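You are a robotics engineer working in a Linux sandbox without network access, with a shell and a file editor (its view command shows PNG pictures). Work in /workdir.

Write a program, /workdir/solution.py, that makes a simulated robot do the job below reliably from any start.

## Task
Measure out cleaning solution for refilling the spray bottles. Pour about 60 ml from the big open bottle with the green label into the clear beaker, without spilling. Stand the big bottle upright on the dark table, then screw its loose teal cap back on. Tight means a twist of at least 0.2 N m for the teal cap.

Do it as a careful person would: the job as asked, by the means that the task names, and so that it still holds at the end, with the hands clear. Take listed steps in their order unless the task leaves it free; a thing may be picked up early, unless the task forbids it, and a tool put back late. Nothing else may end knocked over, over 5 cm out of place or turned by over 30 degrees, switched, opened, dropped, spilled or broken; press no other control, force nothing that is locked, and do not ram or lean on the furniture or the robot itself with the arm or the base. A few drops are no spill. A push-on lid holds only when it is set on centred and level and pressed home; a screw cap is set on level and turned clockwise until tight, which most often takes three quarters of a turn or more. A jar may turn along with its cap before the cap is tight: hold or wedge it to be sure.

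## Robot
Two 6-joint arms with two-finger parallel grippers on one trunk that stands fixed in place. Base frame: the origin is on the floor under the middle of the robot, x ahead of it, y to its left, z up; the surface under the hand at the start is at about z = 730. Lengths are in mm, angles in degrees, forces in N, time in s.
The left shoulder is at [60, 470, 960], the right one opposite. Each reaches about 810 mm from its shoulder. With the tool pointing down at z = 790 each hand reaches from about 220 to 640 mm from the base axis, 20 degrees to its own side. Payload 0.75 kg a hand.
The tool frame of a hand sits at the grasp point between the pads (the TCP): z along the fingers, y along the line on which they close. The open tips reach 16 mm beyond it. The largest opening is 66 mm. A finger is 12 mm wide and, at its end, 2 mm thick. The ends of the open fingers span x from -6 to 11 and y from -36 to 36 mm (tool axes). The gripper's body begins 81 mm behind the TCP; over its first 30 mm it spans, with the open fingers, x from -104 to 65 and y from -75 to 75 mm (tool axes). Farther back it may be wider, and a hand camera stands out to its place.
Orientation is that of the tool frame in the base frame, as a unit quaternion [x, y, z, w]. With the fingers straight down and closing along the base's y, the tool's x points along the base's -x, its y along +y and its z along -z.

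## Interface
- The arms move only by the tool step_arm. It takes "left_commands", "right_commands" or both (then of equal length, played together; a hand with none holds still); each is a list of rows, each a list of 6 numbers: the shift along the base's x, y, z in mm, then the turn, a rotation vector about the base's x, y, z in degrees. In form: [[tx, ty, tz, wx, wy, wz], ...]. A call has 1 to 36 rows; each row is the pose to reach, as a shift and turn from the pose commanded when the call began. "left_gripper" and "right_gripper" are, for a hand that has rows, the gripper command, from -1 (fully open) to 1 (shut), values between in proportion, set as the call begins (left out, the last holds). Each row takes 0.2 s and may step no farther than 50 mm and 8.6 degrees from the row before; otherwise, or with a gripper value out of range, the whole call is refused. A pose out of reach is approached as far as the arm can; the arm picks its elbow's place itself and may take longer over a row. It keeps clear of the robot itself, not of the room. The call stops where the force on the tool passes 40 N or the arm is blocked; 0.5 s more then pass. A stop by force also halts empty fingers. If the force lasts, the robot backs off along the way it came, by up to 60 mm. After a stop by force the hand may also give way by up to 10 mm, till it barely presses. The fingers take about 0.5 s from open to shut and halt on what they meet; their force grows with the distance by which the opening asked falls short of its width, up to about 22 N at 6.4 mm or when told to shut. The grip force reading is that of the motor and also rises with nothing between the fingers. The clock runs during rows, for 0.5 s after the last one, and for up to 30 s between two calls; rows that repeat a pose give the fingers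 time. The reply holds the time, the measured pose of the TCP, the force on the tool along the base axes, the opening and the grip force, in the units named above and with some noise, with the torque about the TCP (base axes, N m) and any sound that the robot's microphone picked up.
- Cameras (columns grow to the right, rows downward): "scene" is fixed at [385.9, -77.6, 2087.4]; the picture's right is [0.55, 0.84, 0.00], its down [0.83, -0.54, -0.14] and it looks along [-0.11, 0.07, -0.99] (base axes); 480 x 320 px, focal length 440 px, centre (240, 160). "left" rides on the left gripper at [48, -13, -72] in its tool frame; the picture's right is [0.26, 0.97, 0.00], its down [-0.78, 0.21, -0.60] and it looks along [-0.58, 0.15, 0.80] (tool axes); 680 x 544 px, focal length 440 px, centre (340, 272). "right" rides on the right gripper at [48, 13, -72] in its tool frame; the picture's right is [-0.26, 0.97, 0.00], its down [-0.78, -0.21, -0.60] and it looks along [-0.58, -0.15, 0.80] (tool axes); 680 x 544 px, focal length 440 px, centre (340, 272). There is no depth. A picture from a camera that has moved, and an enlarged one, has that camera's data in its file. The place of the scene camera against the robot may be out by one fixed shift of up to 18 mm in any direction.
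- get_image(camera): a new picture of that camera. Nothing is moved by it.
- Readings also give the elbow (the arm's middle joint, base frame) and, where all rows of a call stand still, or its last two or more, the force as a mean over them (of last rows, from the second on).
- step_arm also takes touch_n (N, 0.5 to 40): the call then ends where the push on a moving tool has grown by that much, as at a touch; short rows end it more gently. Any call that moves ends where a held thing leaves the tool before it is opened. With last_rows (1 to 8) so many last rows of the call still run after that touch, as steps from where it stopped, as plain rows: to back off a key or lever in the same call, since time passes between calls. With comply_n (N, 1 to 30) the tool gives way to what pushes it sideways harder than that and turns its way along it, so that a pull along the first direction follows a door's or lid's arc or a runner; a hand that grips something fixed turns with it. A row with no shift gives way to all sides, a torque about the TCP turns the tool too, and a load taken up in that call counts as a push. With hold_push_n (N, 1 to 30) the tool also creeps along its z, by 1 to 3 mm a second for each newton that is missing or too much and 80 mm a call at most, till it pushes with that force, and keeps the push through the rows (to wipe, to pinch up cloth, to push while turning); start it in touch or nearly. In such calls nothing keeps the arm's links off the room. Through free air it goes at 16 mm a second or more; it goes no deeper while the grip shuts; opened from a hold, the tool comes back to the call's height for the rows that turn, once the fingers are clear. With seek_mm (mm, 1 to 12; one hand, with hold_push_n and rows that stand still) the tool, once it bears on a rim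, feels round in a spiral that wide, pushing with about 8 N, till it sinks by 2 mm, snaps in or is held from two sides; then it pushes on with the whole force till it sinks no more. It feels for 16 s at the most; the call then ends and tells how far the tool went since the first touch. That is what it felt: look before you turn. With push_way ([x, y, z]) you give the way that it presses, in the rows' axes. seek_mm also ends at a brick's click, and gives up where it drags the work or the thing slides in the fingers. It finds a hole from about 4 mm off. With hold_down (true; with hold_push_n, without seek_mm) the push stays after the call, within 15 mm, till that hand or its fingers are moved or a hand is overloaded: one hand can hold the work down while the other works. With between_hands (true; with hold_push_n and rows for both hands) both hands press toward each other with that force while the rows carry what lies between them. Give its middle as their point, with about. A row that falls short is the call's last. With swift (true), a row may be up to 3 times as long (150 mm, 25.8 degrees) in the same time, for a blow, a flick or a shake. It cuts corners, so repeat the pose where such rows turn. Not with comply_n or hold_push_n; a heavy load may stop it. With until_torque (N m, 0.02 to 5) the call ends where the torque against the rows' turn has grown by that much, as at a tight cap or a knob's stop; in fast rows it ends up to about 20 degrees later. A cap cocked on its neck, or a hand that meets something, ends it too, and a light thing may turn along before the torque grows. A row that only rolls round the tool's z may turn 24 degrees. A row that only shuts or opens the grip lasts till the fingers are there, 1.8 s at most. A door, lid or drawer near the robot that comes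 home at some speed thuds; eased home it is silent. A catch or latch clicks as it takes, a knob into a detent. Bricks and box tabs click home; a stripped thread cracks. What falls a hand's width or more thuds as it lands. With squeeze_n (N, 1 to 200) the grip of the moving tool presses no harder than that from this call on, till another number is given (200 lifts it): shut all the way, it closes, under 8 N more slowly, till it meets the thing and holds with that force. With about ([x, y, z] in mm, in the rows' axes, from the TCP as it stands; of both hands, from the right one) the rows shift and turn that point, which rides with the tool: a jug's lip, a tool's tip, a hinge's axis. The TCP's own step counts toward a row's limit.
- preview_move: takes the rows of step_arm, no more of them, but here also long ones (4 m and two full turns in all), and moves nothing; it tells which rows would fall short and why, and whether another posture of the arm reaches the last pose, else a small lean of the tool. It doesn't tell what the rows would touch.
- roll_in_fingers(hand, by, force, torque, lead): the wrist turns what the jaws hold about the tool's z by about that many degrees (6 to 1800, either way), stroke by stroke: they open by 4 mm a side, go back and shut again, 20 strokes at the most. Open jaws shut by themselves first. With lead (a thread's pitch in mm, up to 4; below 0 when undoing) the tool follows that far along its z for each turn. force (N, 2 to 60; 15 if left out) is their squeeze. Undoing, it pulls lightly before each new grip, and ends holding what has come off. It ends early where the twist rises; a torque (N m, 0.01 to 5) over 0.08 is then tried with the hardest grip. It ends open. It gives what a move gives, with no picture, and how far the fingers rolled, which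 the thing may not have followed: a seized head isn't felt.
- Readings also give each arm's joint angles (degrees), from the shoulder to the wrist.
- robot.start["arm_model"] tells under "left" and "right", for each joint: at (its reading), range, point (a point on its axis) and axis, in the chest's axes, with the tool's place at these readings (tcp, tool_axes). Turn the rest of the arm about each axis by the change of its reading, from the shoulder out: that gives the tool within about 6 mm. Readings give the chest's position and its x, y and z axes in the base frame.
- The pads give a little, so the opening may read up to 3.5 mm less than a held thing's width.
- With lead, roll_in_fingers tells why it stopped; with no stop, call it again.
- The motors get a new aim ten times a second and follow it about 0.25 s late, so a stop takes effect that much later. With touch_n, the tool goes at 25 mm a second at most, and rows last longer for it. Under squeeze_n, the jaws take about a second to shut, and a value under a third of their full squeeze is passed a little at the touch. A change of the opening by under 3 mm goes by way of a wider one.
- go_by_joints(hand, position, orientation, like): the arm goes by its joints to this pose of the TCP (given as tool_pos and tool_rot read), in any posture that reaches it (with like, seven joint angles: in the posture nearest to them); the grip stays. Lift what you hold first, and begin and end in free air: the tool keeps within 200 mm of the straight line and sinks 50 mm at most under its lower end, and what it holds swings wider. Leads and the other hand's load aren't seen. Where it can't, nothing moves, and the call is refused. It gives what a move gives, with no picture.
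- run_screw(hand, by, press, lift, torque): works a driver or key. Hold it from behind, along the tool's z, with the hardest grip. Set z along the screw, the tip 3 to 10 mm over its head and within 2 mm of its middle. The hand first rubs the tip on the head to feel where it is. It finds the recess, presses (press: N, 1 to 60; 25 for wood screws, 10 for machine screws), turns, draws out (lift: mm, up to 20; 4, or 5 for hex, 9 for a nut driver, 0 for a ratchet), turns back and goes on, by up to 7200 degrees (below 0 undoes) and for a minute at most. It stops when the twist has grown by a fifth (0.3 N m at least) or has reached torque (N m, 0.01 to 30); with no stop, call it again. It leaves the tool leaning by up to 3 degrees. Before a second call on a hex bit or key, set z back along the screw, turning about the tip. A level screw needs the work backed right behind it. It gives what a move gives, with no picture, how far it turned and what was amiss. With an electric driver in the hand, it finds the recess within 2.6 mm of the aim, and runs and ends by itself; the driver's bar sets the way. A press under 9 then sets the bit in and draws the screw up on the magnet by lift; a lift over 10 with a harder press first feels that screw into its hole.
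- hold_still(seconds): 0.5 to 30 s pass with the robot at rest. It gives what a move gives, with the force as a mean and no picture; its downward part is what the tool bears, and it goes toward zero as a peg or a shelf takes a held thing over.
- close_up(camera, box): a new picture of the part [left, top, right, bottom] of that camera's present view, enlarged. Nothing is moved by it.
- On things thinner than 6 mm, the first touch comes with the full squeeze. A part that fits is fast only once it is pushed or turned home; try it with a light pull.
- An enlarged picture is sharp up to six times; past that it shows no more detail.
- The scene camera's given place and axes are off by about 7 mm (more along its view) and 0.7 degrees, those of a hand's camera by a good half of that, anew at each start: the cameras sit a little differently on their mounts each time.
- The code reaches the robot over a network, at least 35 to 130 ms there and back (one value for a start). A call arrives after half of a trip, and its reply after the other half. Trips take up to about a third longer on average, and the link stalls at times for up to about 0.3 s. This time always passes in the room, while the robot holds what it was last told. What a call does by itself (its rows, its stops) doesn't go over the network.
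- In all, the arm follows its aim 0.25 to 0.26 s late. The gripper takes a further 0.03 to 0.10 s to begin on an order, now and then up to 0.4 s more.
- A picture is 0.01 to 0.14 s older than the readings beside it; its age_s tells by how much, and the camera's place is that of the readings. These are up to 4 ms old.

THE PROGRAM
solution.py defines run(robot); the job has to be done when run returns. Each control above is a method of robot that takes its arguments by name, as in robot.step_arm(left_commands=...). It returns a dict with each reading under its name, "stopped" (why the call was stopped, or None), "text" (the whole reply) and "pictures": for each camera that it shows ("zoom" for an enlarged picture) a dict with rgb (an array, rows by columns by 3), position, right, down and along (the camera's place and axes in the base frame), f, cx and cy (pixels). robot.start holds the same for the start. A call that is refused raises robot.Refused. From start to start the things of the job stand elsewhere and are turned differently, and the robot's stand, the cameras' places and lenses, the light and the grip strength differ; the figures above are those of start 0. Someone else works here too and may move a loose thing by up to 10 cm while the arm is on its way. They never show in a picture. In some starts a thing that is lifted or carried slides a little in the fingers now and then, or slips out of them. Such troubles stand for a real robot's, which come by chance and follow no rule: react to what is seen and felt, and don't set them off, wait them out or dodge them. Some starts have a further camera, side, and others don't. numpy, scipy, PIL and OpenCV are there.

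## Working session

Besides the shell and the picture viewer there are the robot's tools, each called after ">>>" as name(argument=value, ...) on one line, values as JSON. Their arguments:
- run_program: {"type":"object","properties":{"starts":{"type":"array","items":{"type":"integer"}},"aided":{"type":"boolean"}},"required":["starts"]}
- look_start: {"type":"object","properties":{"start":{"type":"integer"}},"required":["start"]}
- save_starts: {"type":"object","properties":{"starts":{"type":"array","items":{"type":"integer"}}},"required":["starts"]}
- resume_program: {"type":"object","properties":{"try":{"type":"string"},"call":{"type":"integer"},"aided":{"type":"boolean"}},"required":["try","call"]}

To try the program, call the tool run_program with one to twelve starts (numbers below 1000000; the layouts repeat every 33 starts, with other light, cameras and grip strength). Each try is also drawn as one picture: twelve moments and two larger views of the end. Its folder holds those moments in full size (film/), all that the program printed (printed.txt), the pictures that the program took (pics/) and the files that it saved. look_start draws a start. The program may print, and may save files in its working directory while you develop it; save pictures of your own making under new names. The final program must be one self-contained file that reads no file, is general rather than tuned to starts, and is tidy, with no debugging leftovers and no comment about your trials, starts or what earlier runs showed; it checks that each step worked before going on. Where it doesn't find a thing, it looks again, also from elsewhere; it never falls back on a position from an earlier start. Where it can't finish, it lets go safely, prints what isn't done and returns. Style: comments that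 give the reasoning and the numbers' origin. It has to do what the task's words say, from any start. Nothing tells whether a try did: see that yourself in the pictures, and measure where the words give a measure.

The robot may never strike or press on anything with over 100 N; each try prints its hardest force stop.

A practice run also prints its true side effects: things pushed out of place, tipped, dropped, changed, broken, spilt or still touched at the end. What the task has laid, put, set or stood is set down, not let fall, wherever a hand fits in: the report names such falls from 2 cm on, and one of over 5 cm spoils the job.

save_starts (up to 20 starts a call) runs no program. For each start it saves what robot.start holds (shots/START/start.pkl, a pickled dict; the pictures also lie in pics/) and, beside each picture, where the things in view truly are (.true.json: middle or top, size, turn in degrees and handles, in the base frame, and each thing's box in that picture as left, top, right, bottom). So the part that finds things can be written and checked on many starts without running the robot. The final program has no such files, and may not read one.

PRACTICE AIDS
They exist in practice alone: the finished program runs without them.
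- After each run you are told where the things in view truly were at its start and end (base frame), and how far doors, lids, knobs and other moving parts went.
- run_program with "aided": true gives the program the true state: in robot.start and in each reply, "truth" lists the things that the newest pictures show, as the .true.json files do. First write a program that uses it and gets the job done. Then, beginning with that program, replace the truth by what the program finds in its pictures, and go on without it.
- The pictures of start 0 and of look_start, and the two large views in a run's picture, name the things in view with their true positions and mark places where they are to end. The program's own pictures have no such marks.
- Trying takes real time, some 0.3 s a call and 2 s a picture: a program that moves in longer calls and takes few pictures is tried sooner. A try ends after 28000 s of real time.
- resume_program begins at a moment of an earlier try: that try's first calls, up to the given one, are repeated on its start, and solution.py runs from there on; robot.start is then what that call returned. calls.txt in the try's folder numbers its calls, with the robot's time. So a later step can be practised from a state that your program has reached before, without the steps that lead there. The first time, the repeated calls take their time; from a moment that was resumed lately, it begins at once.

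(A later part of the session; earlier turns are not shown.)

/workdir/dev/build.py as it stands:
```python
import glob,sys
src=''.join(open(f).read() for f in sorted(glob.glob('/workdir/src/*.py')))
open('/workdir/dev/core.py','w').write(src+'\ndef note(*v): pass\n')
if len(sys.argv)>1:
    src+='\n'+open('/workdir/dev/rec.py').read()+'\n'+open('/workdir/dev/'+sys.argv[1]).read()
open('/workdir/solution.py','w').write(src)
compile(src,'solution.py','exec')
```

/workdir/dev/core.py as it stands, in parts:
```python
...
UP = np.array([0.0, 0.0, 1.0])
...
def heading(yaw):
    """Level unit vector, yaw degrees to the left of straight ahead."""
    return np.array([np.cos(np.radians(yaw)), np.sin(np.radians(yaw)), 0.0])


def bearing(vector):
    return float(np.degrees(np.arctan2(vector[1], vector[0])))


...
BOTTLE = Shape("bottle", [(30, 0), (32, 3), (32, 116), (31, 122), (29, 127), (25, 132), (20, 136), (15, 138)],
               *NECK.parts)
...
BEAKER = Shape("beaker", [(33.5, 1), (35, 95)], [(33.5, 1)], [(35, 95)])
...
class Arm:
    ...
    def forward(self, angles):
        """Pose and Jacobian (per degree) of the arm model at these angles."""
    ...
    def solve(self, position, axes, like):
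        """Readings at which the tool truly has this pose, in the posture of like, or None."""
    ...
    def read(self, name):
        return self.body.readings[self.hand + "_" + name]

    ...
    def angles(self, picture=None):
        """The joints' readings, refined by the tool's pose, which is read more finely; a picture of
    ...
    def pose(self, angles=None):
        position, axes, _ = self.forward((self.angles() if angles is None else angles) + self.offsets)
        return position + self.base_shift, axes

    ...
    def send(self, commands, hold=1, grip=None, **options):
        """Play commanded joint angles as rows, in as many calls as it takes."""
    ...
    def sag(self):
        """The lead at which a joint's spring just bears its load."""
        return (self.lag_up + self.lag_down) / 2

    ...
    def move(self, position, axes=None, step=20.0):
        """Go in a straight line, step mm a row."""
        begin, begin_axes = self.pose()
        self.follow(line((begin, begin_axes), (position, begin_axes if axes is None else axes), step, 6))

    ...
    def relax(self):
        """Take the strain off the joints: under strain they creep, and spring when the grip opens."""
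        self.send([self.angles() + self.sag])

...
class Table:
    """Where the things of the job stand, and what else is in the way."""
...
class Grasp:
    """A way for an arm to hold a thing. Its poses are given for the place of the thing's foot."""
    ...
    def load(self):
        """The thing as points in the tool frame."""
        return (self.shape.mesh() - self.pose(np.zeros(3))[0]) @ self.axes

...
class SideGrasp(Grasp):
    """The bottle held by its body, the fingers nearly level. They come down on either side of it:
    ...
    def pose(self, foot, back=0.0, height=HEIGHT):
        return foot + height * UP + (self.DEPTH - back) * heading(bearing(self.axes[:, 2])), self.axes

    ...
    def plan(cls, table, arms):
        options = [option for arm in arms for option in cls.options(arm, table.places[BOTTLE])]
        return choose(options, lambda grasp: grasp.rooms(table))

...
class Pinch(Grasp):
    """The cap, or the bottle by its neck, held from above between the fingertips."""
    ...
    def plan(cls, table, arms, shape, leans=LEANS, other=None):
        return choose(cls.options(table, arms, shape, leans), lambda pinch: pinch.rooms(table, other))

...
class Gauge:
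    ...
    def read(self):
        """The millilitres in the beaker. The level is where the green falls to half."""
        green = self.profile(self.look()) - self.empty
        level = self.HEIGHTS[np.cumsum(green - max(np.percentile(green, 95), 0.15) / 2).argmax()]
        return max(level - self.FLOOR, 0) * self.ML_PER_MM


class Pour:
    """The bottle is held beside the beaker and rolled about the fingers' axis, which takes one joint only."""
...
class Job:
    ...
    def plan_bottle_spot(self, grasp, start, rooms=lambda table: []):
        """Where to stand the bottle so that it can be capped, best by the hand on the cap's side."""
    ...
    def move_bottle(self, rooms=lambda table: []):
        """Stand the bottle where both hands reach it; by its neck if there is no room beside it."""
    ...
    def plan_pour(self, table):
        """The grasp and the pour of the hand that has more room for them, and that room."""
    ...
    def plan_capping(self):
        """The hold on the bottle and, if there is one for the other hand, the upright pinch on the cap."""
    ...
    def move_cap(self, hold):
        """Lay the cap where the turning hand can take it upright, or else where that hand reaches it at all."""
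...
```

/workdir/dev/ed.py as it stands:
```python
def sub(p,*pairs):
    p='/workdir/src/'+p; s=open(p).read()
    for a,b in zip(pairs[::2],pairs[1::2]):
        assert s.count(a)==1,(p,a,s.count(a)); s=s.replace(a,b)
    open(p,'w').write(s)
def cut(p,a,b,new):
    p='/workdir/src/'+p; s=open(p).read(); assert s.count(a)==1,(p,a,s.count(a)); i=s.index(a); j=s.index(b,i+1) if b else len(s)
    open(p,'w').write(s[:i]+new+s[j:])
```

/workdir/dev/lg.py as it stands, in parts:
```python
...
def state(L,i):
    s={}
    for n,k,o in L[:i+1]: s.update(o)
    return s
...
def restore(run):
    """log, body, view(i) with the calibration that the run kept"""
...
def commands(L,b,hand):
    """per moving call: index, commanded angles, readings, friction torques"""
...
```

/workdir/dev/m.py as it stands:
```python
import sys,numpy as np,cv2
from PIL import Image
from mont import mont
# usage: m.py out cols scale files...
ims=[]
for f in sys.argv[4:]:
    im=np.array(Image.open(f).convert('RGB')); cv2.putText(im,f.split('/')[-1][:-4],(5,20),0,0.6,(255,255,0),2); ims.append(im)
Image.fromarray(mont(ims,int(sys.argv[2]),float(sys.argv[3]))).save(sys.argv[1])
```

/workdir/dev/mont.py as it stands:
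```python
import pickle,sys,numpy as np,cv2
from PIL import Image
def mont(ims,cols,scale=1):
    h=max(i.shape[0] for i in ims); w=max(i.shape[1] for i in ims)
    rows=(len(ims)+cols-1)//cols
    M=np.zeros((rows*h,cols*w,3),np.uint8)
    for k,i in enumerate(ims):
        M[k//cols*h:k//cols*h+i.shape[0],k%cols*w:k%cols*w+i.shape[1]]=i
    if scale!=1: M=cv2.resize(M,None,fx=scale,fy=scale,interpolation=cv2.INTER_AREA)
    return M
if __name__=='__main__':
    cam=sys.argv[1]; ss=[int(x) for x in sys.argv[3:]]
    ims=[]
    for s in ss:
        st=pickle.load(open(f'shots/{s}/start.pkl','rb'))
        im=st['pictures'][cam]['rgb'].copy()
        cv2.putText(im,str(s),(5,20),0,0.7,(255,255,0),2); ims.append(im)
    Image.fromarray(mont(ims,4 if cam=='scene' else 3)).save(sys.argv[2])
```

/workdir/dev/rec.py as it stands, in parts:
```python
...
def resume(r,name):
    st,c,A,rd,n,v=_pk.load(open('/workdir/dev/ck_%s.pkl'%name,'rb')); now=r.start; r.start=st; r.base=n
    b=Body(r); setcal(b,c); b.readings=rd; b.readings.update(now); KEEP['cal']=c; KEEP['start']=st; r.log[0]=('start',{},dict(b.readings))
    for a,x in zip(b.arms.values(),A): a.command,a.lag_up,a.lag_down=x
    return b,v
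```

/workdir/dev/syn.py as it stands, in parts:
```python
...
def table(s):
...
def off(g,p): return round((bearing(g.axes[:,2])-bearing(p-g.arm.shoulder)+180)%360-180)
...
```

```bash
cd /workdir && python3 - <<'E'
import sys; sys.path.insert(0,'dev')
from lg import *
L,b,view=restore('023_start99')
a=b.arms['right']
for i in range(118,283):
    n,k,o=L[i]
    if n in('step_arm','go_by_joints') and ('right_commands' in k or k.get('hand')=='right') and (i<150 or i>268):
        b.readings=state(L,i)
        print(i,n,len(k.get('right_commands',[])),a.pose()[0],a.angles().round(0),a.read('wrist_force'),a.read('width'),(o['stopped'] or '')[:30])
print(np.array(L[279][1]['right_commands']))
print(L[279][2]['text'])
E
```

```text
118 step_arm 3 [333.78 -33.33 871.42] [ 47.  34.   0. 123. -36. -65.  12.] [-5.3, -7.7, 8.9] 65.9 
119 step_arm 10 [334.22 -32.85 812.73] [ 47.  44.   0. 120. -34. -70.   8.] [-4.5, -5.8, 10.0] 65.9 
120 step_arm 4 [334.41 -32.27 813.09] [ 48.  45.   0. 120. -33. -71.   7.] [-3.4, -4.4, 6.6] 56.9 
123 step_arm 5 [334.05 -33.97 852.21] [ 48.  37.   0. 123. -34. -66.  10.] [7.1, 6.3, -19.1] 56.9 
126 step_arm 15 [477.49 114.55 848.19] [ 57.  58.   0.  71.   8. -32.  -9.] [-10.9, -18.2, 5.7] 56.9 
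129 step_arm 2 [478.53 115.76 851.77] [ 56.  58.   0.  70.   8. -33.  -8.] [-0.7, -0.7, -9.1] 56.9 
130 step_arm 2 [478.78 115.62 852.65] [ 56.  58.   0.  70.   7. -33.  -8.] [-3.5, -5.6, 1.0] 56.9 
139 step_arm 16 [478.32 115.97 851.88] [ 56.  58.   0.  70.   7. -33. -70.] [3.4, 3.4, -3.6] 56.9 
142 step_arm 4 [478.39 125.13 855.21] [ 57.  59.   0.  67.   9. -31. -71.] [-10.8, -20.6, 4.9] 56.9 
145 step_arm 2 [478.35 125.38 854.53] [ 57.  59.   0.  67.   9. -30. -71.] [0.8, 1.7, -1.1] 56.9 
146 step_arm 4 [478.82 125.01 854.73] [ 57.  59.   0.  67.   9. -30. -80.] [-0.1, -0.7, -1.0] 56.9 
149 step_arm 1 [478.08 125.66 854.82] [ 57.  59.   0.  67.   9. -30. -81.] [1.8, 3.8, -4.6] 56.9 
273 step_arm 14 [478.59 125.78 855.83] [ 57.  59.   0.  67.   9. -31. -10.] [1.1, 2.4, -3.8] 56.9 
279 step_arm 16 [460.26 102.62 824.27] [ 57.  57.   0.  76.   3. -35.  -5.] [-8.8, -14.5, 5.4] 56.9 stopped in row 4 (right hand):
280 step_arm 1 [460.95 103.53 822.77] [ 57.  58.   0.  76.   4. -35.  -5.] [-10.3, -16.4, 6.2] 56.9 
[[  -8.96  -10.62   13.49    1.03   -0.9     1.47]
 [ -19.11  -21.29   12.7     1.04   -0.94    2.85]
 [ -29.17  -32.05   11.88    1.05   -0.98    4.2 ]
 [ -39.17  -42.87   11.06    1.05   -1.01    5.52]
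 [ -49.11  -53.75   10.23    1.05   -1.05    6.82]
 [ -59.01  -64.67    9.4     1.05   -1.09    8.11]
 [ -68.86  -75.62    8.57    1.04   -1.13    9.38]
 [ -78.68  -86.6     7.74    1.04   -1.17   10.63]
 [ -88.47  -97.61    6.92    1.03   -1.21   11.88]
 [ -98.22 -108.64    6.1     1.03   -1.25   13.11]
 [-107.94 -119.69    5.29    1.02   -1.3    14.34]
 [-117.63 -130.76    4.48    1.01   -1.35   15.56]
 [-127.3  -141.84    3.67    1.     -1.4    16.77]
 [-136.93 -152.93    2.87    0.79   -1.83   17.99]
 [-146.54 -164.03    2.07    0.78   -1.89   19.18]
 [-146.54 -164.03    2.07    0.78   -1.89   19.18]]
time_s: 230.0
left_tool_pos: [295.2, 468.4, 1096.9]
left_tool_rot: [-0.041, 0.999, -0.019, -0.005]
left_wrist_force: [-1.1, 0.4, -0.8]
left_torque: [-0.04, -0.26, 0.0]
left_width: 65.8
left_gripper_force: 0.1
left_joint angles: [-1.5, -22.7, 0.0, 105.6, 2.3, 97.7, 3.5]
left_elbow: [-0.6, 469.4, 1258.4]
right_tool_pos: [451.0, 109.2, 834.5]
right_tool_rot: [-0.362, 0.668, 0.287, 0.584]
right_wrist_force: [-8.8, -14.5, 5.4]
right_torque: [0.33, -0.25, 0.02]
right_width: 56.9
right_gripper_force: 32.9
right_joint angles: [56.5, 57.2, 0.0, 76.4, 3.5, -34.8, -4.8]
right_elbow: [216.1, -232.8, 1072.1]
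right joints allow a turn about the tool's z of: [180.0, -170.0]
chest position: [0.1, -0.0, 959.9]
chest axes: [[1.0, 0.0, 0.0], [0.0, 1.0, 0.0], [0.0, 0.0, 1.0]]
stops so far: 1, the hardest at 40 N
stopped in row 4 (right hand): the force on the tool passed its limit at 40 N (the readings are from after the stop); the commanded pose is now the measured one
```

View /workdir/runs/023_start99/film.png

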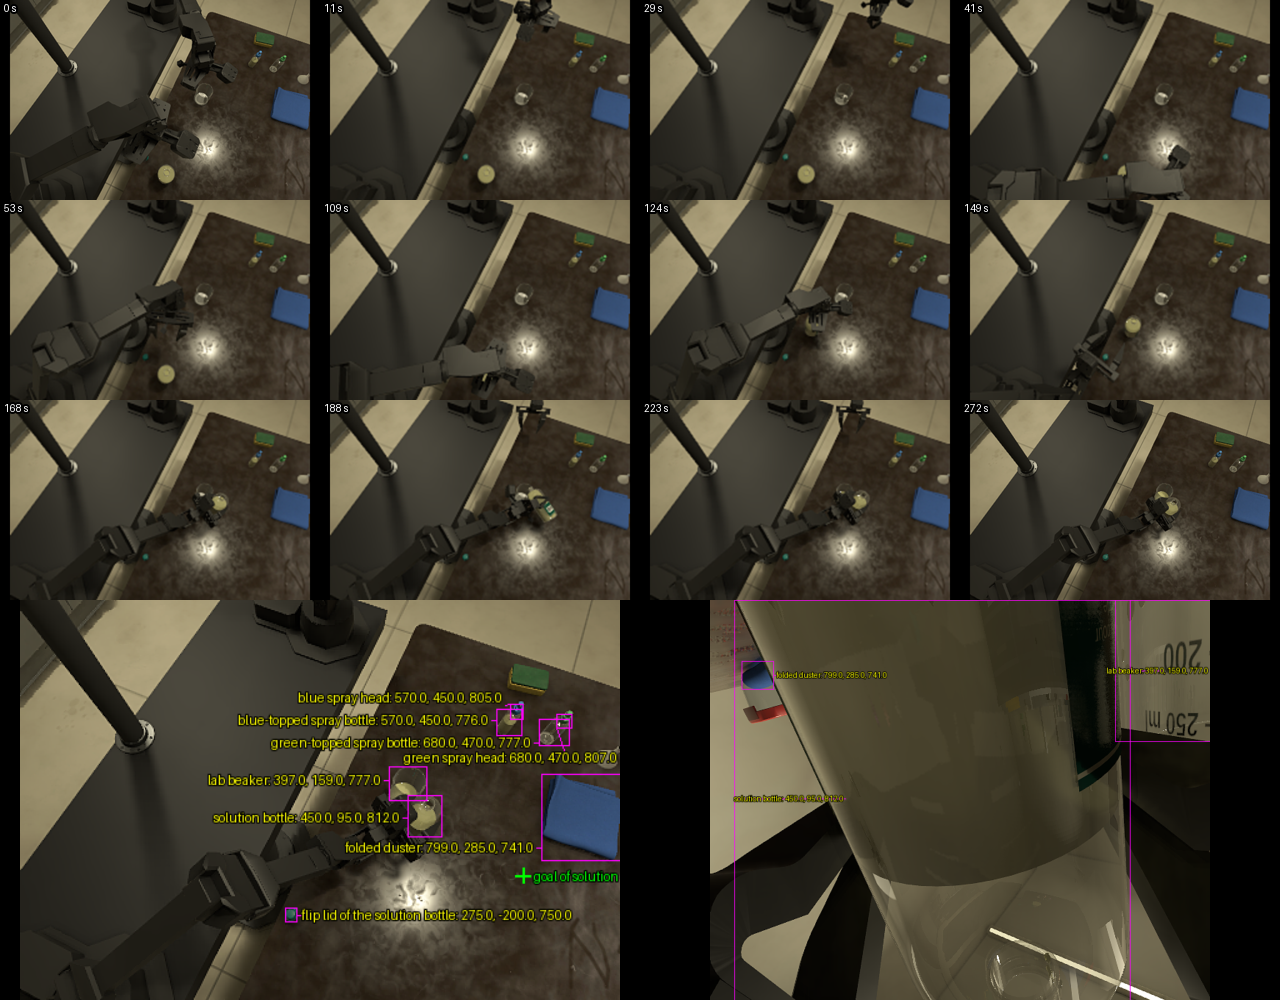

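```bash
cd /workdir/runs/023_start108/pics && python3 ../../../dev/m.py /tmp/a.png 4 0.55 115_zoom.png 121_zoom.png 124_zoom.png 125_zoom.png 127_zoom.png 128_zoom.png 130_zoom.png 131_zoom.png 133_zoom.png 134_zoom.png 285_zoom.png 286_zoom.png
```

```text
(no output)
```

View /tmp/a.png

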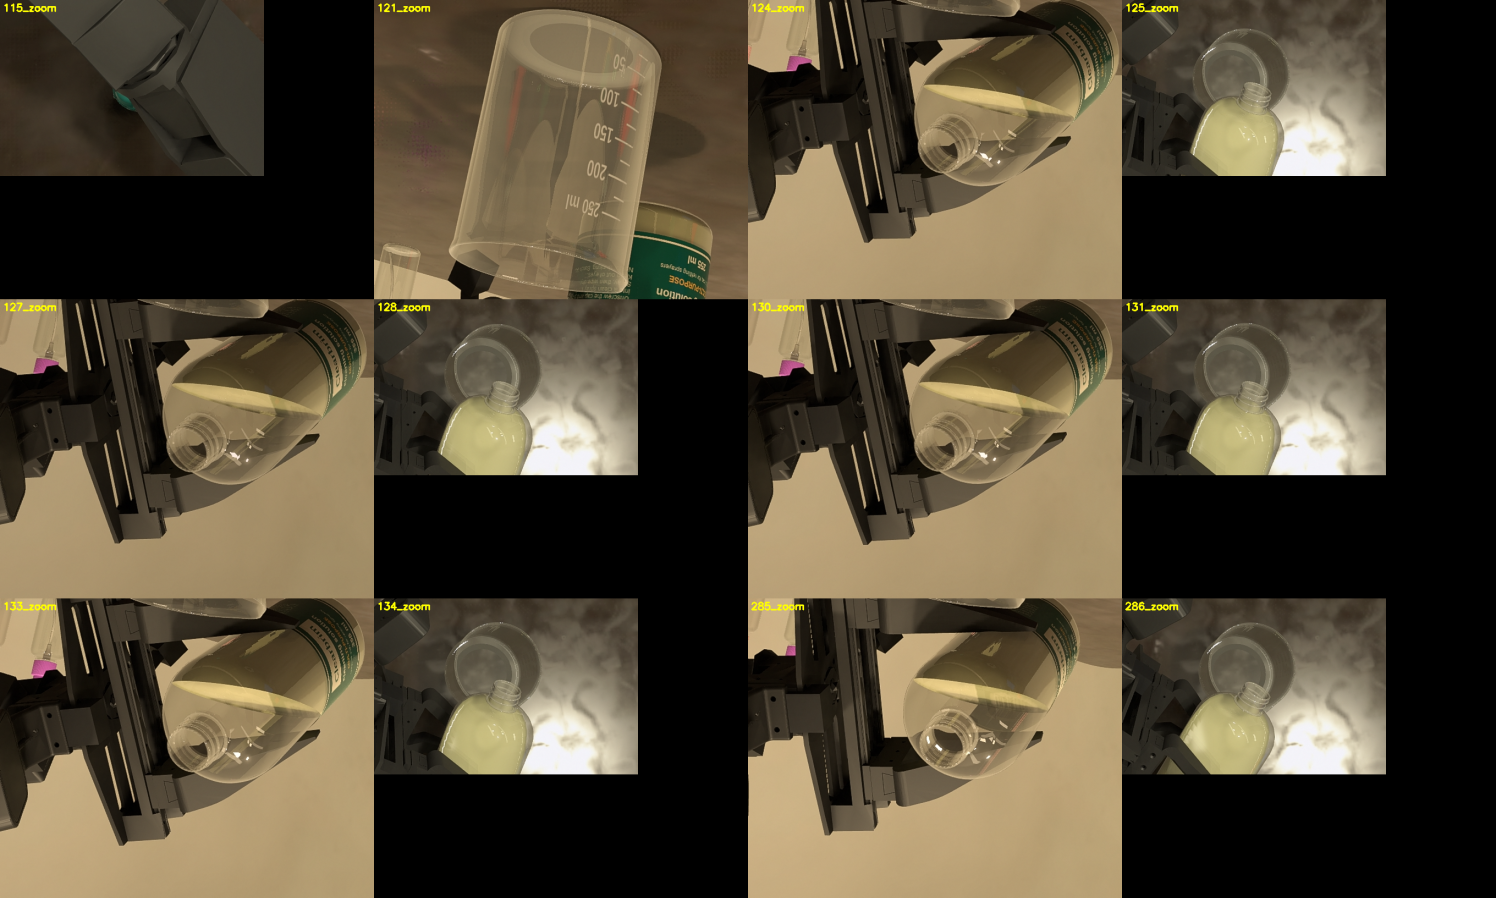

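```bash
cd /workdir && rm -rf runs/023_start108/.link 2>/dev/null; for r in 100 101 108; do (cd runs/023_start$r/pics && ls | awk -F_ '$1+0>420' | xargs rm -f); done; python3 - <<'E'
import sys; sys.path.insert(0,'dev')
from lg import *
for run,hand in (('023_start99','right'),('022_start22','left')):
    L,b,view=restore(run)
    prev=None
    print(run)
    for i,cmd,q,tau,t in commands(L,b,hand):
        if prev is not None and (abs(q-prev)[[1,3]].max()>2) and i>70:
            F=np.array(state(L,i)[hand+'_wrist_force'])
            print(i,L[i][0][:4],'q',q[[0,1,3,5]].round(0),'dq',(q-prev)[[0,1,3,5]].round(0),'lead',(cmd-q)[[0,1,3,5]].round(2),'tau',tau[[0,1,3,4,5]],'|F| %.0f'%np.linalg.norm(F),'w',state(L,i)[hand+'_width'])
        prev=q
E
```

```text
023_start99
72 go_b q [37.  6. 92. 78.] dq [ 37.  28. -12. -19.] lead [ 0.26 -0.13 -0.59 -0.52] tau [-0.19  1.29  4.75 -0.05  3.02] |F| 14 w 66.2
76 step q [37.  8. 95. 74.] dq [ 0.  2.  3. -4.] lead [ 0.22  0.04 -0.13 -0.14] tau [-0.36 -1.53 -0.54 -0.15  0.59] |F| 5 w 66.2
78 step q [ 37.  11. 101.  66.] dq [ 0.  3.  5. -8.] lead [-0.06  0.13 -0.27 -0.01] tau [-0.1  -1.98 -1.88 -0.05  0.02] |F| 6 w 66.2
80 step q [ 37.  13. 103.  62.] dq [-0.  2.  2. -4.] lead [-0.04 -0.17  0.01 -0.14] tau [ 0.6  -2.44 -2.16  0.3  -0.02] |F| 7 w 66.2
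89 step q [59. 33. 71. 74.] dq [ 21.  20. -32.  13.] lead [ 0.04 -0.75 -0.49 -0.07] tau [-0.11  3.46  7.07  0.11  3.92] |F| 22 w 20.0
100 step q [58. 32. 68. 77.] dq [-0. -2. -4.  6.] lead [-0.02 -2.68 -0.74  0.29] tau [ 0.22  4.67  2.25  0.18 -0.63] |F| 10 w 65.9
101 step q [58. 23. 70. 83.] dq [ 0. -8.  2.  6.] lead [-0.1  -2.59  0.05  0.35] tau [ 0.15  0.32 -4.81  0.02 -4.46] |F| 20 w 65.9
102 go_b q [  1. -22. 104.  95.] dq [-57. -46.  34.  12.] lead [-0.21 -1.4   0.06  0.29] tau [ 0.22 -0.03 -4.02  0.1  -2.93] |F| 13 w 65.9
104 go_b q [ 28.  -8. 146. -61.] dq [  27.   14.   41. -156.] lead [ 0.06 -0.08  0.07 -0.49] tau [ 0.13 -1.34 -2.09  0.76 -0.37] |F| 6 w 65.9
108 step q [ 28.  18. 148. -77.] dq [ -0.  27.   3. -16.] lead [ 0.23  0.2  -0.73 -0.44] tau [ 0.29 -2.5   0.68 -0.53 -1.3 ] |F| 12 w 65.9
112 step q [ 42.  26. 134. -69.] dq [ 14.   8. -14.   7.] lead [ 0.08 -0.12 -0.58  0.16] tau [ 0.9  -2.32  1.25 -0.92 -1.61] |F| 12 w 65.9
116 step q [ 47.  33. 124. -65.] dq [  6.   6. -10.   5.] lead [ 0.24 -0.12 -0.67  0.14] tau [ 0.5  -2.93  0.7  -0.61 -1.7 ] |F| 12 w 65.9
119 step q [ 47.  44. 120. -70.] dq [ 0. 11. -4. -6.] lead [ 0.06 -0.04 -0.49 -0.89] tau [ 0.51 -3.62  0.17 -0.47 -1.47] |F| 12 w 65.9
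123 step q [ 48.  37. 123. -66.] dq [ 0. -8.  3.  5.] lead [ 0.02 -3.06 -0.01  0.04] tau [-1.44  8.27  1.99  0.44  3.29] |F| 21 w 56.9
126 step q [ 57.  58.  71. -32.] dq [  9.  21. -52.  34.] lead [ 0.09 -0.8  -0.95 -0.23] tau [-0.98 -2.43  1.5   0.15 -1.2 ] |F| 22 w 56.9
142 step q [ 57.  59.  67. -31.] dq [ 1.  1. -3.  2.] lead [ 0.17 -0.85 -1.06  0.11] tau [-1.97 -1.86  1.96  0.38 -1.08] |F| 24 w 56.9
280 step q [ 57.  58.  76. -35.] dq [-0. -1.  9. -4.] lead [ 0.44 -0.6  -8.99  3.69] tau [-0.38 -2.1   1.81  0.05 -0.85] |F| 20 w 56.9
022_start22
72 go_b q [ 37.   4. 131. -54.] dq [  37.   26.   26. -151.] lead [ 0.14 -0.01  0.01 -0.38] tau [-0.52 -3.   -3.14  1.07 -0.66] |F| 8 w 66.1
76 step q [ 38.  25. 133. -67.] dq [  0.  21.   2. -14.] lead [-0.07 -0.21 -0.62 -0.14] tau [ 2.2  -2.6   1.75 -1.17 -1.49] |F| 14 w 66.1
80 step q [ 46.  32. 119. -60.] dq [  9.   7. -14.   7.] lead [ 0.15 -0.35 -0.58  0.21] tau [ 1.03 -2.61  1.73 -0.98 -1.72] |F| 15 w 66.1
84 step q [ 51.  40. 106. -54.] dq [  5.   7. -13.   6.] lead [ 0.28 -0.34 -0.68  0.24] tau [ 0.82 -3.02  1.78 -0.9  -1.81] |F| 18 w 66.1
88 step q [ 51.  50. 103. -59.] dq [ 0.  9. -4. -5.] lead [ 0.08 -0.33 -0.54 -0.46] tau [ 1.   -3.41  1.1  -0.73 -1.5 ] |F| 16 w 66.1
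92 step q [ 51.  30. 107. -46.] dq [ -0. -21.   5.  14.] lead [ 0.12 -3.31 -0.62 -0.11] tau [-0.73  7.52  3.36 -0.51  2.58] |F| 15 w 58.2
95 step q [ 30.  34.  97. -35.] dq [-21.   4. -10.  11.] lead [-0.2  -0.56 -0.99 -0.52] tau [ 0.49 -1.31  3.22 -0.49 -0.41] |F| 19 w 57.9
98 step q [ 30.  47.  95. -46.] dq [ -0.  13.  -2. -11.] lead [-0.05 -0.58 -0.96 -0.9 ] tau [ 0.72 -2.88  1.8  -0.42 -0.83] |F| 18 w 57.9
155 step q [ 31.  35.  96. -36.] dq [ -0. -12.   1.  10.] lead [ 0.03 -3.38 -0.62 -0.33] tau [ 0.28  8.38  5.05 -0.37  2.13] |F| 14 w 57.9
158 step q [ 56.  28. 108. -49.] dq [ 25.  -6.  12. -13.] lead [ 0.08 -0.52 -0.94 -0.57] tau [ 1.16 -1.46  2.56 -0.82 -0.68] |F| 15 w 57.4
161 step q [ 56.  48. 104. -60.] dq [ -0.  20.  -4. -11.] lead [-0.08 -0.5  -0.72 -0.73] tau [ 1.53 -2.28  2.06 -1.07 -1.3 ] |F| 16 w 57.4
170 step q [ 55.  32. 107. -53.] dq [ -0. -18.   4.   9.] lead [ 0.01 -2.87  0.24  0.42] tau [-1.95  5.76 -0.17  0.7   2.29] |F| 20 w 66.0
171 step q [ 54.  20. 113. -50.] dq [ -1. -12.   6.   4.] lead [-0.1  -2.63  0.28  0.07] tau [-1.92  4.5  -0.76  0.7   1.78] |F| 17 w 66.0
172 go_b q [  2. -22. 106.  96.] dq [-52. -42.  -8. 145.] lead [-0.24 -1.19 -0.93  0.42] tau [ 0.21  1.92  1.22  0.06 -1.12] |F| 8 w 66.0
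174 go_b q [ 36.   9. 123. -63.] dq [  35.   32.   17. -159.] lead [-0.    0.02  0.02 -0.76] tau [-1.19 -2.16 -2.66  1.33  0.12] |F| 7 w 66.0
178 step q [ 36.  28. 125. -71.] dq [-0. 19.  2. -7.] lead [ 0.   -0.14 -0.81 -0.22] tau [ 2.62 -2.08  2.19 -1.57 -1.69] |F| 14 w 66.0
182 step q [ 47.  35. 112. -63.] dq [ 11.   7. -12.   8.] lead [ 0.14 -0.21 -0.73  0.18] tau [ 1.88 -2.54  1.88 -1.34 -2.25] |F| 16 w 66.0
186 step q [ 53.  42. 102. -58.] dq [  6.   7. -11.   5.] lead [ 0.22 -0.18 -0.75  0.08] tau [ 1.62 -2.65  2.06 -1.29 -2.25] |F| 18 w 66.0
191 step q [ 53.  52.  99. -62.] dq [ 0.  9. -3. -3.] lead [ 0.01 -0.21 -0.79 -0.63] tau [ 1.56 -2.84  1.83 -1.15 -1.8 ] |F| 18 w 66.0
271 step q [ 53.  34. 103. -55.] dq [ -0. -18.   5.   8.] lead [ 0.03 -2.61  0.1   0.24] tau [-2.36  5.   -0.92  0.88  2.44] |F| 20 w 65.8
272 step q [ 52.  22. 110. -53.] dq [ -1. -12.   7.   2.] lead [-0.08 -2.58 -0.04  0.43] tau [-1.92  4.2  -1.39  0.88  2.04] |F| 19 w 65.8
273 go_b q [  2. -22. 106.  96.] dq [-50. -44.  -4. 149.] lead [-0.11 -1.26 -0.91  0.5 ] tau [ 0.25  1.7   1.08  0.18 -1.  ] |F| 7 w 65.8
```

```bash
cd /workdir && cat > dev/frc.py <<'E'
import sys; sys.path.insert(0,'dev')
from lg import *
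import core,os
from scipy.optimize import least_squares
J6=[0,1,3,4,5,6]
if not os.path.exists('/tmp/frc.pkl'):
    D=[]
    for run in ('023_start99','022_start22'):
        L,b,view=restore(run)
        for hand in ('left','right'):
            a=b.arms[hand]
            for i,cmd,q,tau,t in commands(L,b,hand):
                if run[:3]=='023' and i>278: continue
                s=state(L,i); p,A,J=a.forward(q)
                J=np.vstack([np.degrees(J[:3])/1000,J[3:]])[:,J6]
                el=np.array(s[hand+'_elbow']); wr=p-200*A[:,2]
                D.append((run,hand,i,q,cmd,J,np.r_[s[hand+'_wrist_force'],s[hand+'_torque']],p,el,wr,a.shoulder))
    pickle.dump(D,open('/tmp/frc.pkl','wb'))
D=pickle.load(open('/tmp/frc.pkl','rb'))
print(len(D))
def basis(d):
    run,hand,i,q,cmd,J,W,p,el,wr,sh=d
    # gravity-like torque of unit weights at the tcp, wrist, elbow
    g1=J[2]
    z=unit=(p-wr)/200
    g2=np.array([J[2,k]+np.cross(J[3:,k],-0.2*z)[2] for k in range(6)])
    g3=np.zeros(6); g3[1]=np.cross(J[3:,1],(el-sh)/1000)[2]
    return np.array([g1,g2,g3])
B=[basis(d) for d in D]
def model(x,d,Bk,lead=None):
    J=d[5]; lead=np.radians(d[4]-d[3])[J6] if lead is None else lead
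    tau=-(x[:6]*lead-x[6:9]@Bk)
    w=np.array([1,1,1,x[10],x[10],x[10]]); Jw=J*w[:,None]
    return w*np.linalg.solve(Jw@Jw.T+x[9]**2*np.eye(6),Jw@tau)
def res(x): return np.concatenate([(model(x,d,Bk)-d[6])*[1,1,1,5,5,5] for d,Bk in zip(D,B)])
x=np.array([43,265,227,10,37,10,3,3,3,0.05,0.3])
r=least_squares(res,x,loss='soft_l1',x_scale=np.abs(x)); print(r.x,np.abs(res(r.x)).reshape(-1,6).mean(0),np.abs(np.array([d[6] for d in D])).mean(0))
pickle.dump(r.x,open('/tmp/frcx.pkl','wb'))
E
python3 dev/frc.py
```

```text
238
[ 97.52 214.61 594.52 118.88 258.29  66.81   6.34   4.77  -5.32   0.16  -0.07] [2.22 2.61 2.58 1.01 0.92 0.35] [5.08 5.32 5.64 0.25 0.2  0.08]
```

```bash
cd /workdir
python3 - <<'E'
import sys; sys.path.insert(0,'dev')
from lg import *
import core
L,b,view=restore('023_start99')
K=pickle.load(open('runs/023_start99/keep.pkl','rb'))
C={h:[c for c in commands(L,b,h) if c[0]<=278][-1] for h in ('left','right')}
print(C)
A=[(C['left'][1],core.LAG_UP,core.LAG_DOWN),(C['right'][1],np.array([0.16,-0.8,0,-0.1,0.1,0.1,0.1]),np.array([-0.13,-3.1,0,-0.95,-0.1,-0.3,-0.1]))]
rd=state(L,278)
pickle.dump((K['start'],K['cal'],A,rd,278,{}),open('dev/ck_s99.pkl','wb'))
E
cat > dev/e20.py <<'E'
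def go(r):
    b,v=resume(r,'s99'); a=b.arms['right']
    def tr(tag,f):
        try: f(); s=''
        except Failure as e: s='STOP '+str(e)[34:60]
        print(tag,a.pose()[0].round(0),a.angles()[[1,3]].round(1),'lead',(a.command-a.angles())[[1,3]].round(2),'F %.0f'%np.linalg.norm(a.read('wrist_force')),s)
    p0,R=a.pose(); inward=-heading(bearing(p0-a.shoulder)); top=p0+70*UP
    tr('lift',lambda:a.move(top,R,step=15))
    for far in (0,22):
        t=top-far*inward
        for step in (3,7,15):
            tr('out',lambda:a.move(t,R,step=15)); a.relax()
            tr('in %d'%step,lambda:a.move(t+70*inward,R,step=step))
        tr('out',lambda:a.move(t,R,step=15)); a.relax()
        def stair():
            q=a.angles(); e=a.solve(t+70*inward,R,q); m=e.copy(); m[3]=q[3]; m[5]+=e[3]-q[3]
            l1=a.sag.copy(); l1[1]=a.lag_down[1]; l2=a.sag.copy(); l2[3]=a.lag_up[3]
            a.send([q+(m-q)*k/4+l1 for k in (1,2,3,4)]); print('  mid',a.pose()[0].round(0),'F %.0f'%np.linalg.norm(a.read('wrist_force')))
            a.send([m+(e-m)*k/6+l2 for k in range(1,7)])
        tr('stair',stair)
        tr('out',lambda:a.move(t-30*UP,R,step=15)); a.relax()
        tr('up',lambda:a.move(t+60*UP,R,step=15))
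E
python3 dev/build.py e20.py
```

```text
{'left': (276, array([ -1.39, -22.76,   0.  , 104.86,   2.24,  97.95,   3.6 ]), array([ -1.51, -22.73,   0.  , 105.76,   2.29,  97.64,   3.49]), array([ 0.09,  0.88,  0.  ,  4.17, -0.04,  1.31, -0.05]), 228.5), 'right': (273, array([ 57.01,  57.03,   0.  ,  66.91,   9.08, -31.01,  -9.68]), array([ 57.04,  58.95,   0.  ,  67.26,   9.09, -30.58, -10.  ]), array([0.25, 2.27, 0.  , 0.9 , 0.01, 0.45, 0.  ]), 222.6)}
```

>>> resume_program(try="023_start99", call=278)

```text
start 99: the program ran to its end; ended at 276 s after 31 calls; force stops 9, the hardest at 40 N; side effects: solution bottle is still touched; picture: runs/024_start99/film.png
truly, at the start (base frame, mm): solution bottle middle [382.0, -232.0, 808.0], turned 160.0 degrees; lab beaker middle [397.0, 159.0, 777.0], turned 18.0 degrees; dark table top [700.0, 92.0, 730.0], turned 180.0 degrees; white spray button middle [388.0, -355.0, 839.0], slid to -0.0 (shut 0.0, open 5.0); white spray head middle [388.0, -355.0, 807.0], turned 70.0 degrees; flip lid of the solution bottle middle [275.0, -200.0, 750.0], turned to -0.0 degrees (shut 0.0, open 150.0); teal cap middle [275.0, -200.0, 740.0], turned 180.0 degrees; pink spray head middle [458.0, -381.0, 805.0], turned -140.0 degrees; purple spray button middle [515.0, -373.0, 837.0], slid to -0.0 (shut 0.0, open 5.0); white-topped spray bottle middle [388.0, -355.0, 777.0], turned 70.0 degrees; dip tube of the white head middle [387.0, -351.0, 756.0], turned to -0.1 degrees (shut -32.0, open 32.0); purple spray head middle [515.0, -373.0, 805.0], turned -30.0 degrees; pink-topped spray bottle middle [458.0, -381.0, 776.0], turned -140.0 degrees; dip tube of the pink head middle [461.0, -379.0,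 756.0], turned to -0.1 degrees (shut -32.0, open 32.0)
truly, at the end (base frame, mm): solution bottle middle [480.0, 132.0, 881.0], turned 155.0 degrees; lab beaker middle [397.0, 159.0, 777.0], turned 18.0 degrees; dark table top [700.0, 92.0, 730.0], turned 180.0 degrees; blue spray head middle [570.0, 450.0, 805.0], turned 0.0 degrees; blue-topped spray bottle middle [570.0, 450.0, 776.0], turned 0.0 degrees; folded duster middle [799.0, 285.0, 741.0]; green spray head middle [680.0, 470.0, 807.0], turned -120.0 degrees; green-topped spray bottle middle [680.0, 470.0, 777.0], turned -120.0 degrees; flip lid of the solution bottle middle [275.0, -200.0, 750.0], turned to -0.0 degrees (shut 0.0, open 150.0)
truly, parts that move: white spray button slides from 0 (shut) to 5 (open) mm: -0 at the start, -0 to -0 on the way, -0 at the end; flip lid of the solution bottle turns from 0 (shut) to 150 (open) degrees: -0 at the start, -0 to -0 on the way, -0 at the end; purple spray button slides from 0 (shut) to 5 (open) mm: -0 at the start, -0 to -0 on the way, -0 at the end; dip tube of the white head turns from -32 (shut) to 32 (open) degrees: -0.1 at the start, -0.1 to -0.1 on the way, -0.1 at the end; dip tube of the pink head turns from -32 (shut) to 32 (open) degrees: -0.1 at the start, -0.1 to -0.1 on the way, -0.1 at the end; dip tube of the purple head turns from -32 (shut) to 32 (open) degrees: -0.1 at the start, -0.1 to -0.1 on the way, -0.1 at the end
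lift [475. 121. 840.] [58.7 68.5] lead [0. 0.] F 7 STOP  in row 4 (right hand): th
out [476. 121. 842.] [58.1 68.2] lead [0. 0.] F 5 STOP  in row 6 (right hand): th
in 3 [441.  73. 942.] [38.3 91.2] lead [-2.4   1.29] F 23 
out [481. 128. 942.] [49.7 68.5] lead [0.16 0.22] F 24 
in 7 [438.  68. 925.] [39.  92.8] lead [-2.36  0.85] F 24 
out [479. 127. 932.] [50.1 68.9] lead [0.31 0.2 ] F 23 
in 15 [460.  98. 889.] [47.8 80.3] lead [0. 0.] F 14 STOP  in row 4 (right hand): th
out [480. 127. 929.] [50.7 68.5] lead [-0.05  0.88] F 23 
stair [474. 130. 916.] [50.5 67.5] lead [0. 0.] F 3 STOP  in row 4 (right hand): th
out [477. 122. 897.] [53.1 70.6] lead [ 0.78 -0.47] F 5 
up [479. 126. 975.] [45.4 68.1] lead [-2.9   0.02] F 12 
out [491. 143. 923.] [55.  60.3] lead [ 0.32 -0.32] F 23 
in 3 [486. 137. 905.] [55.  62.9] lead [0. 0.] F 19 STOP  in row 4 (right hand): th
out [491. 145. 931.] [54.9 59.5] lead [0.48 0.17] F 27 
in 7 [487. 139. 911.] [54.8 62.4] lead [0. 0.] F 20 STOP  in row 3 (right hand): th
out [491. 144. 927.] [54.8 59.8] lead [0.51 0.13] F 26 
in 15 [483. 133. 897.] [54.4 64.8] lead [0. 0.] F 19 STOP  in row 3 (right hand): th
out [492. 144. 926.] [55.  59.6] lead [0.32 0.38] F 27 
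stair [484. 150. 917.] [54.9 57.8] lead [0. 0.] F 12 STOP  in row 5 (right hand): th
out [492. 142. 899.] [57.8 60. ] lead [ 0.87 -0.28] F 5 
up [490. 141. 886.] [57.7 59.6] lead [0. 0.] F 10 STOP  in row 5 (right hand): th
```

```bash
cd /workdir
cat dev/syn.py
```

```text
# synthetic tables from the truth of the saved starts
import json,glob,pickle,time,sys
from core import *
import core
np.set_printoptions(suppress=True,linewidth=200,precision=1)
def table(s):
    th={}
    for f in glob.glob(f'/workdir/shots/{s}/pics/*.true.json'):
        for t in json.load(open(f))['things']: th[t['name']]=t
    class R: start=pickle.load(open(f'/workdir/shots/{s}/start.pkl','rb'))
    b=Body(R); T=Table.__new__(Table); T.body=b; T.doubts={}
    P=lambda n: above(th[n]['centre'],0)
    rot=turn([0,0,th['dark table']['yaw']-180]); ex,ey=rot[:,0],rot[:,1]
    if 'teal cap' in th: C=P('teal cap'); W=C+112*ex-155*ey
    else: W=P('white spray head'); C=W-112*ex+155*ey
    if s==26: C=np.array([400,-370,730.])
    T.places={BOTTLE:P('solution bottle'),CAP:C,BEAKER:P('lab beaker')}; T.tab=bearing(ey)
    tall=np.zeros(PLAN_SHAPE,bool)
    for p in (W,W+70*ex-26*ey,W+127*ex-18*ey): tall|=near(p,28)
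    low=tall.copy()
    for n,t in th.items():
        if 'spray' in n: tall|=near(t['centre'],28)
        elif n not in('solution bottle','teal cap','lab beaker','dark table') and 'lid' not in n and 'centre' in t and 'size' in t and t['centre'][2]>730: low|=near(t['centre'],max(t['size'][:2])*0.6)
    d=(PLAN_GRID-np.array(th['dark table']['top']))@rot
    T.to_edge=distances(~((abs(d[...,0])<443)&(abs(d[...,1])<613)&(PLAN_GRID[...,0]>PLATE_X)))
    T.clutter=[(TALL,distances(tall)),(LOW,distances(low|tall))]
    return T
def lean(p): return None if p is None else (p.arm.hand[0],round(bearing(p.axes[:,1])-90),round(np.degrees(np.arccos(-p.axes[2,2]))))
def off(g,p): return round((bearing(g.axes[:,2])-bearing(p-g.arm.shoulder)+180)%360-180)
def report(s,T):
    arms=list(T.body.arms.values()); B,K=T.places[BOTTLE],T.places[BEAKER]; t0=time.time(); o=f'{s}: '
    for a in arms:
        g,r=SideGrasp.plan(T,a)
        if g:
            p,r2=Pour.plan(T,a,g.pose(B+CARRY_HEIGHT*UP)); o+=f'{a.hand[0]} grasp {off(g,B),round(r)} pour {p and (off(p,K),p.sense,round(r2))} | '
    if 'grasp' not in o: o+=f'PINCH {lean(Pinch.plan(T,arms,BOTTLE)[0])} '
    o+='%.0fs '%(time.time()-t0); t0=time.time()
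    spot=plan_bottle_spot(T,lambda t:[])
    if spot is None: o+='NO SPOT'
    else:
        T=T.imagine(BOTTLE,spot); a,r=choose([(0,a) for a in arms],lambda a:capping_rooms(T,a)); g=SideGrasp.plan(T,a.other)[0]
        p,r2=Pinch.plan(T,[a],CAP,[0],g.solid(T)); o+=f'spot {spot[:2]} turner {a.hand[0]} {off(g,spot),round(r)} '
        o+=f'cap {lean(p),round(r2)}' if p else f'CAPRELOC {lean(Pinch.plan(T,arms,CAP)[0])}'
    print(o,'%.0fs'%(time.time()-t0),flush=True)
if __name__=='__main__':
  for s in range(int(sys.argv[1]),33,2): report(s,table(s))
```

```bash
cd /workdir && python3 - <<'E'
import sys; sys.path.insert(0,'dev')
from ed import *
cut('dev/syn.py','def report(s,T):',None,'''def qq(g,pose): return g.arm.solve(*pose,g.posture)[[3,4,5]].round().astype(int).tolist()
def report(s,T):
    j=Job.__new__(Job); j.body=T.body; j.arms=list(T.body.arms.values()); j.table=T; out=[]; t0=time.time()
    def take(g,t): out.append(f'take {g.shape.name} {type(g).__name__[0]}{g.arm.hand[0]} e{qq(g,g.pose(t.places[g.shape]))[0]}')
    def put(g,t,foot): t.places[g.shape]=foot; out.append(f'put {foot[:2]} e{qq(g,g.pose(foot))[0]}')
    core.SideGrasp.take=core.Pinch.take=take; core.Grasp.put=put; core.Table.find_tab=lambda t:None
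    try:
        if len(sys.argv)>2:
            for a in j.arms:
                g,r=SideGrasp.plan(T,[a]); K=T.places[BEAKER]
                if g:
                    p,r2=Pour.plan(T,a,g.pose(T.places[BOTTLE])); out.append(f'[{a.hand[0]} g{round(r)} e{qq(g,g.pose(T.places[BOTTLE]))[0]} p{p and (round(r2),p.sense,qq(p.grasp,p.pose(K)))}]')
        g,p,room=j.plan_pour(T)
        if not p:
            j.move_bottle(lambda then:[j.plan_pour(then)[2]]); g,p,room=j.plan_pour(T)
        K=T.places[BEAKER]; st=j.plan_bottle_spot(p.grasp,p.pose(K)); g.take(T)
        out.append(f'POUR {p.arm.hand[0]} room {room:.0f} sense {p.sense} off {off(p.grasp,K)} q{qq(p.grasp,p.pose(K))}'); st[0].put(T,st[1])
        for _ in range(4):
            hold,pinch=j.plan_capping()
            if pinch: break
            j.move_cap(hold) if hold else j.move_bottle()
        hold.take(T); pinch.take(T)
    except Exception as e: out.append('FAIL '+repr(e))
    print(s,'; '.join(out),'%.0fs'%(time.time()-t0),flush=True)
if __name__=='__main__':
  for s in (range(int(sys.argv[1]),33,2) if sys.argv[1] in '01' else eval(sys.argv[1])): report(s,table(s))
''')
E
python3 dev/build.py; (python3 dev/syn.py 0 v > /tmp/s0.txt 2>&1 &  python3 dev/syn.py 1 v > /tmp/s1.txt 2>&1; wait); sort -n /tmp/s0.txt /tmp/s1.txt | cut -c1-260
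```

```text
                                           ~~~~~~^^^^^^^^^^^^
                                           ~~~~~~^^^^^^^^^^^^
                                 ^^^^
                                 ^^^^
        ~~~~~~~~~~~~~~^^^^^
        ~~~~~~~~~~~~~~^^^^^
    for s in range(int(sys.argv[1]),33,2): report(s,table(s))
    for s in range(int(sys.argv[1]),33,2): report(s,table(s))
    g,r=SideGrasp.plan(T,a)
    g,r=SideGrasp.plan(T,a)
    options = [option for arm in arms for option in cls.options(arm, table.places[BOTTLE])]
    options = [option for arm in arms for option in cls.options(arm, table.places[BOTTLE])]
  File "/workdir/dev/core.py", line 1160, in plan
  File "/workdir/dev/core.py", line 1160, in plan
  File "/workdir/dev/syn.py", line 33, in report
  File "/workdir/dev/syn.py", line 33, in report
  File "/workdir/dev/syn.py", line 46, in <module>
  File "/workdir/dev/syn.py", line 46, in <module>
Traceback (most recent call last):
Traceback (most recent call last):
TypeError: 'Arm' object is not iterable
TypeError: 'Arm' object is not iterableTraceback (most recent call last):
  File "<stdin>", line 3, in <module>
  File "/workdir/dev/ed.py", line 7, in cut
    p='/workdir/src/'+p; s=open(p).read(); assert s.count(a)==1,(p,a,s.count(a)); i=s.index(a); j=s.index(b,i+1) if b else len(s)
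                           ~~~~^^^
FileNotFoundError: [Errno 2] No such file or directory: '/workdir/src/dev/syn.py'
```

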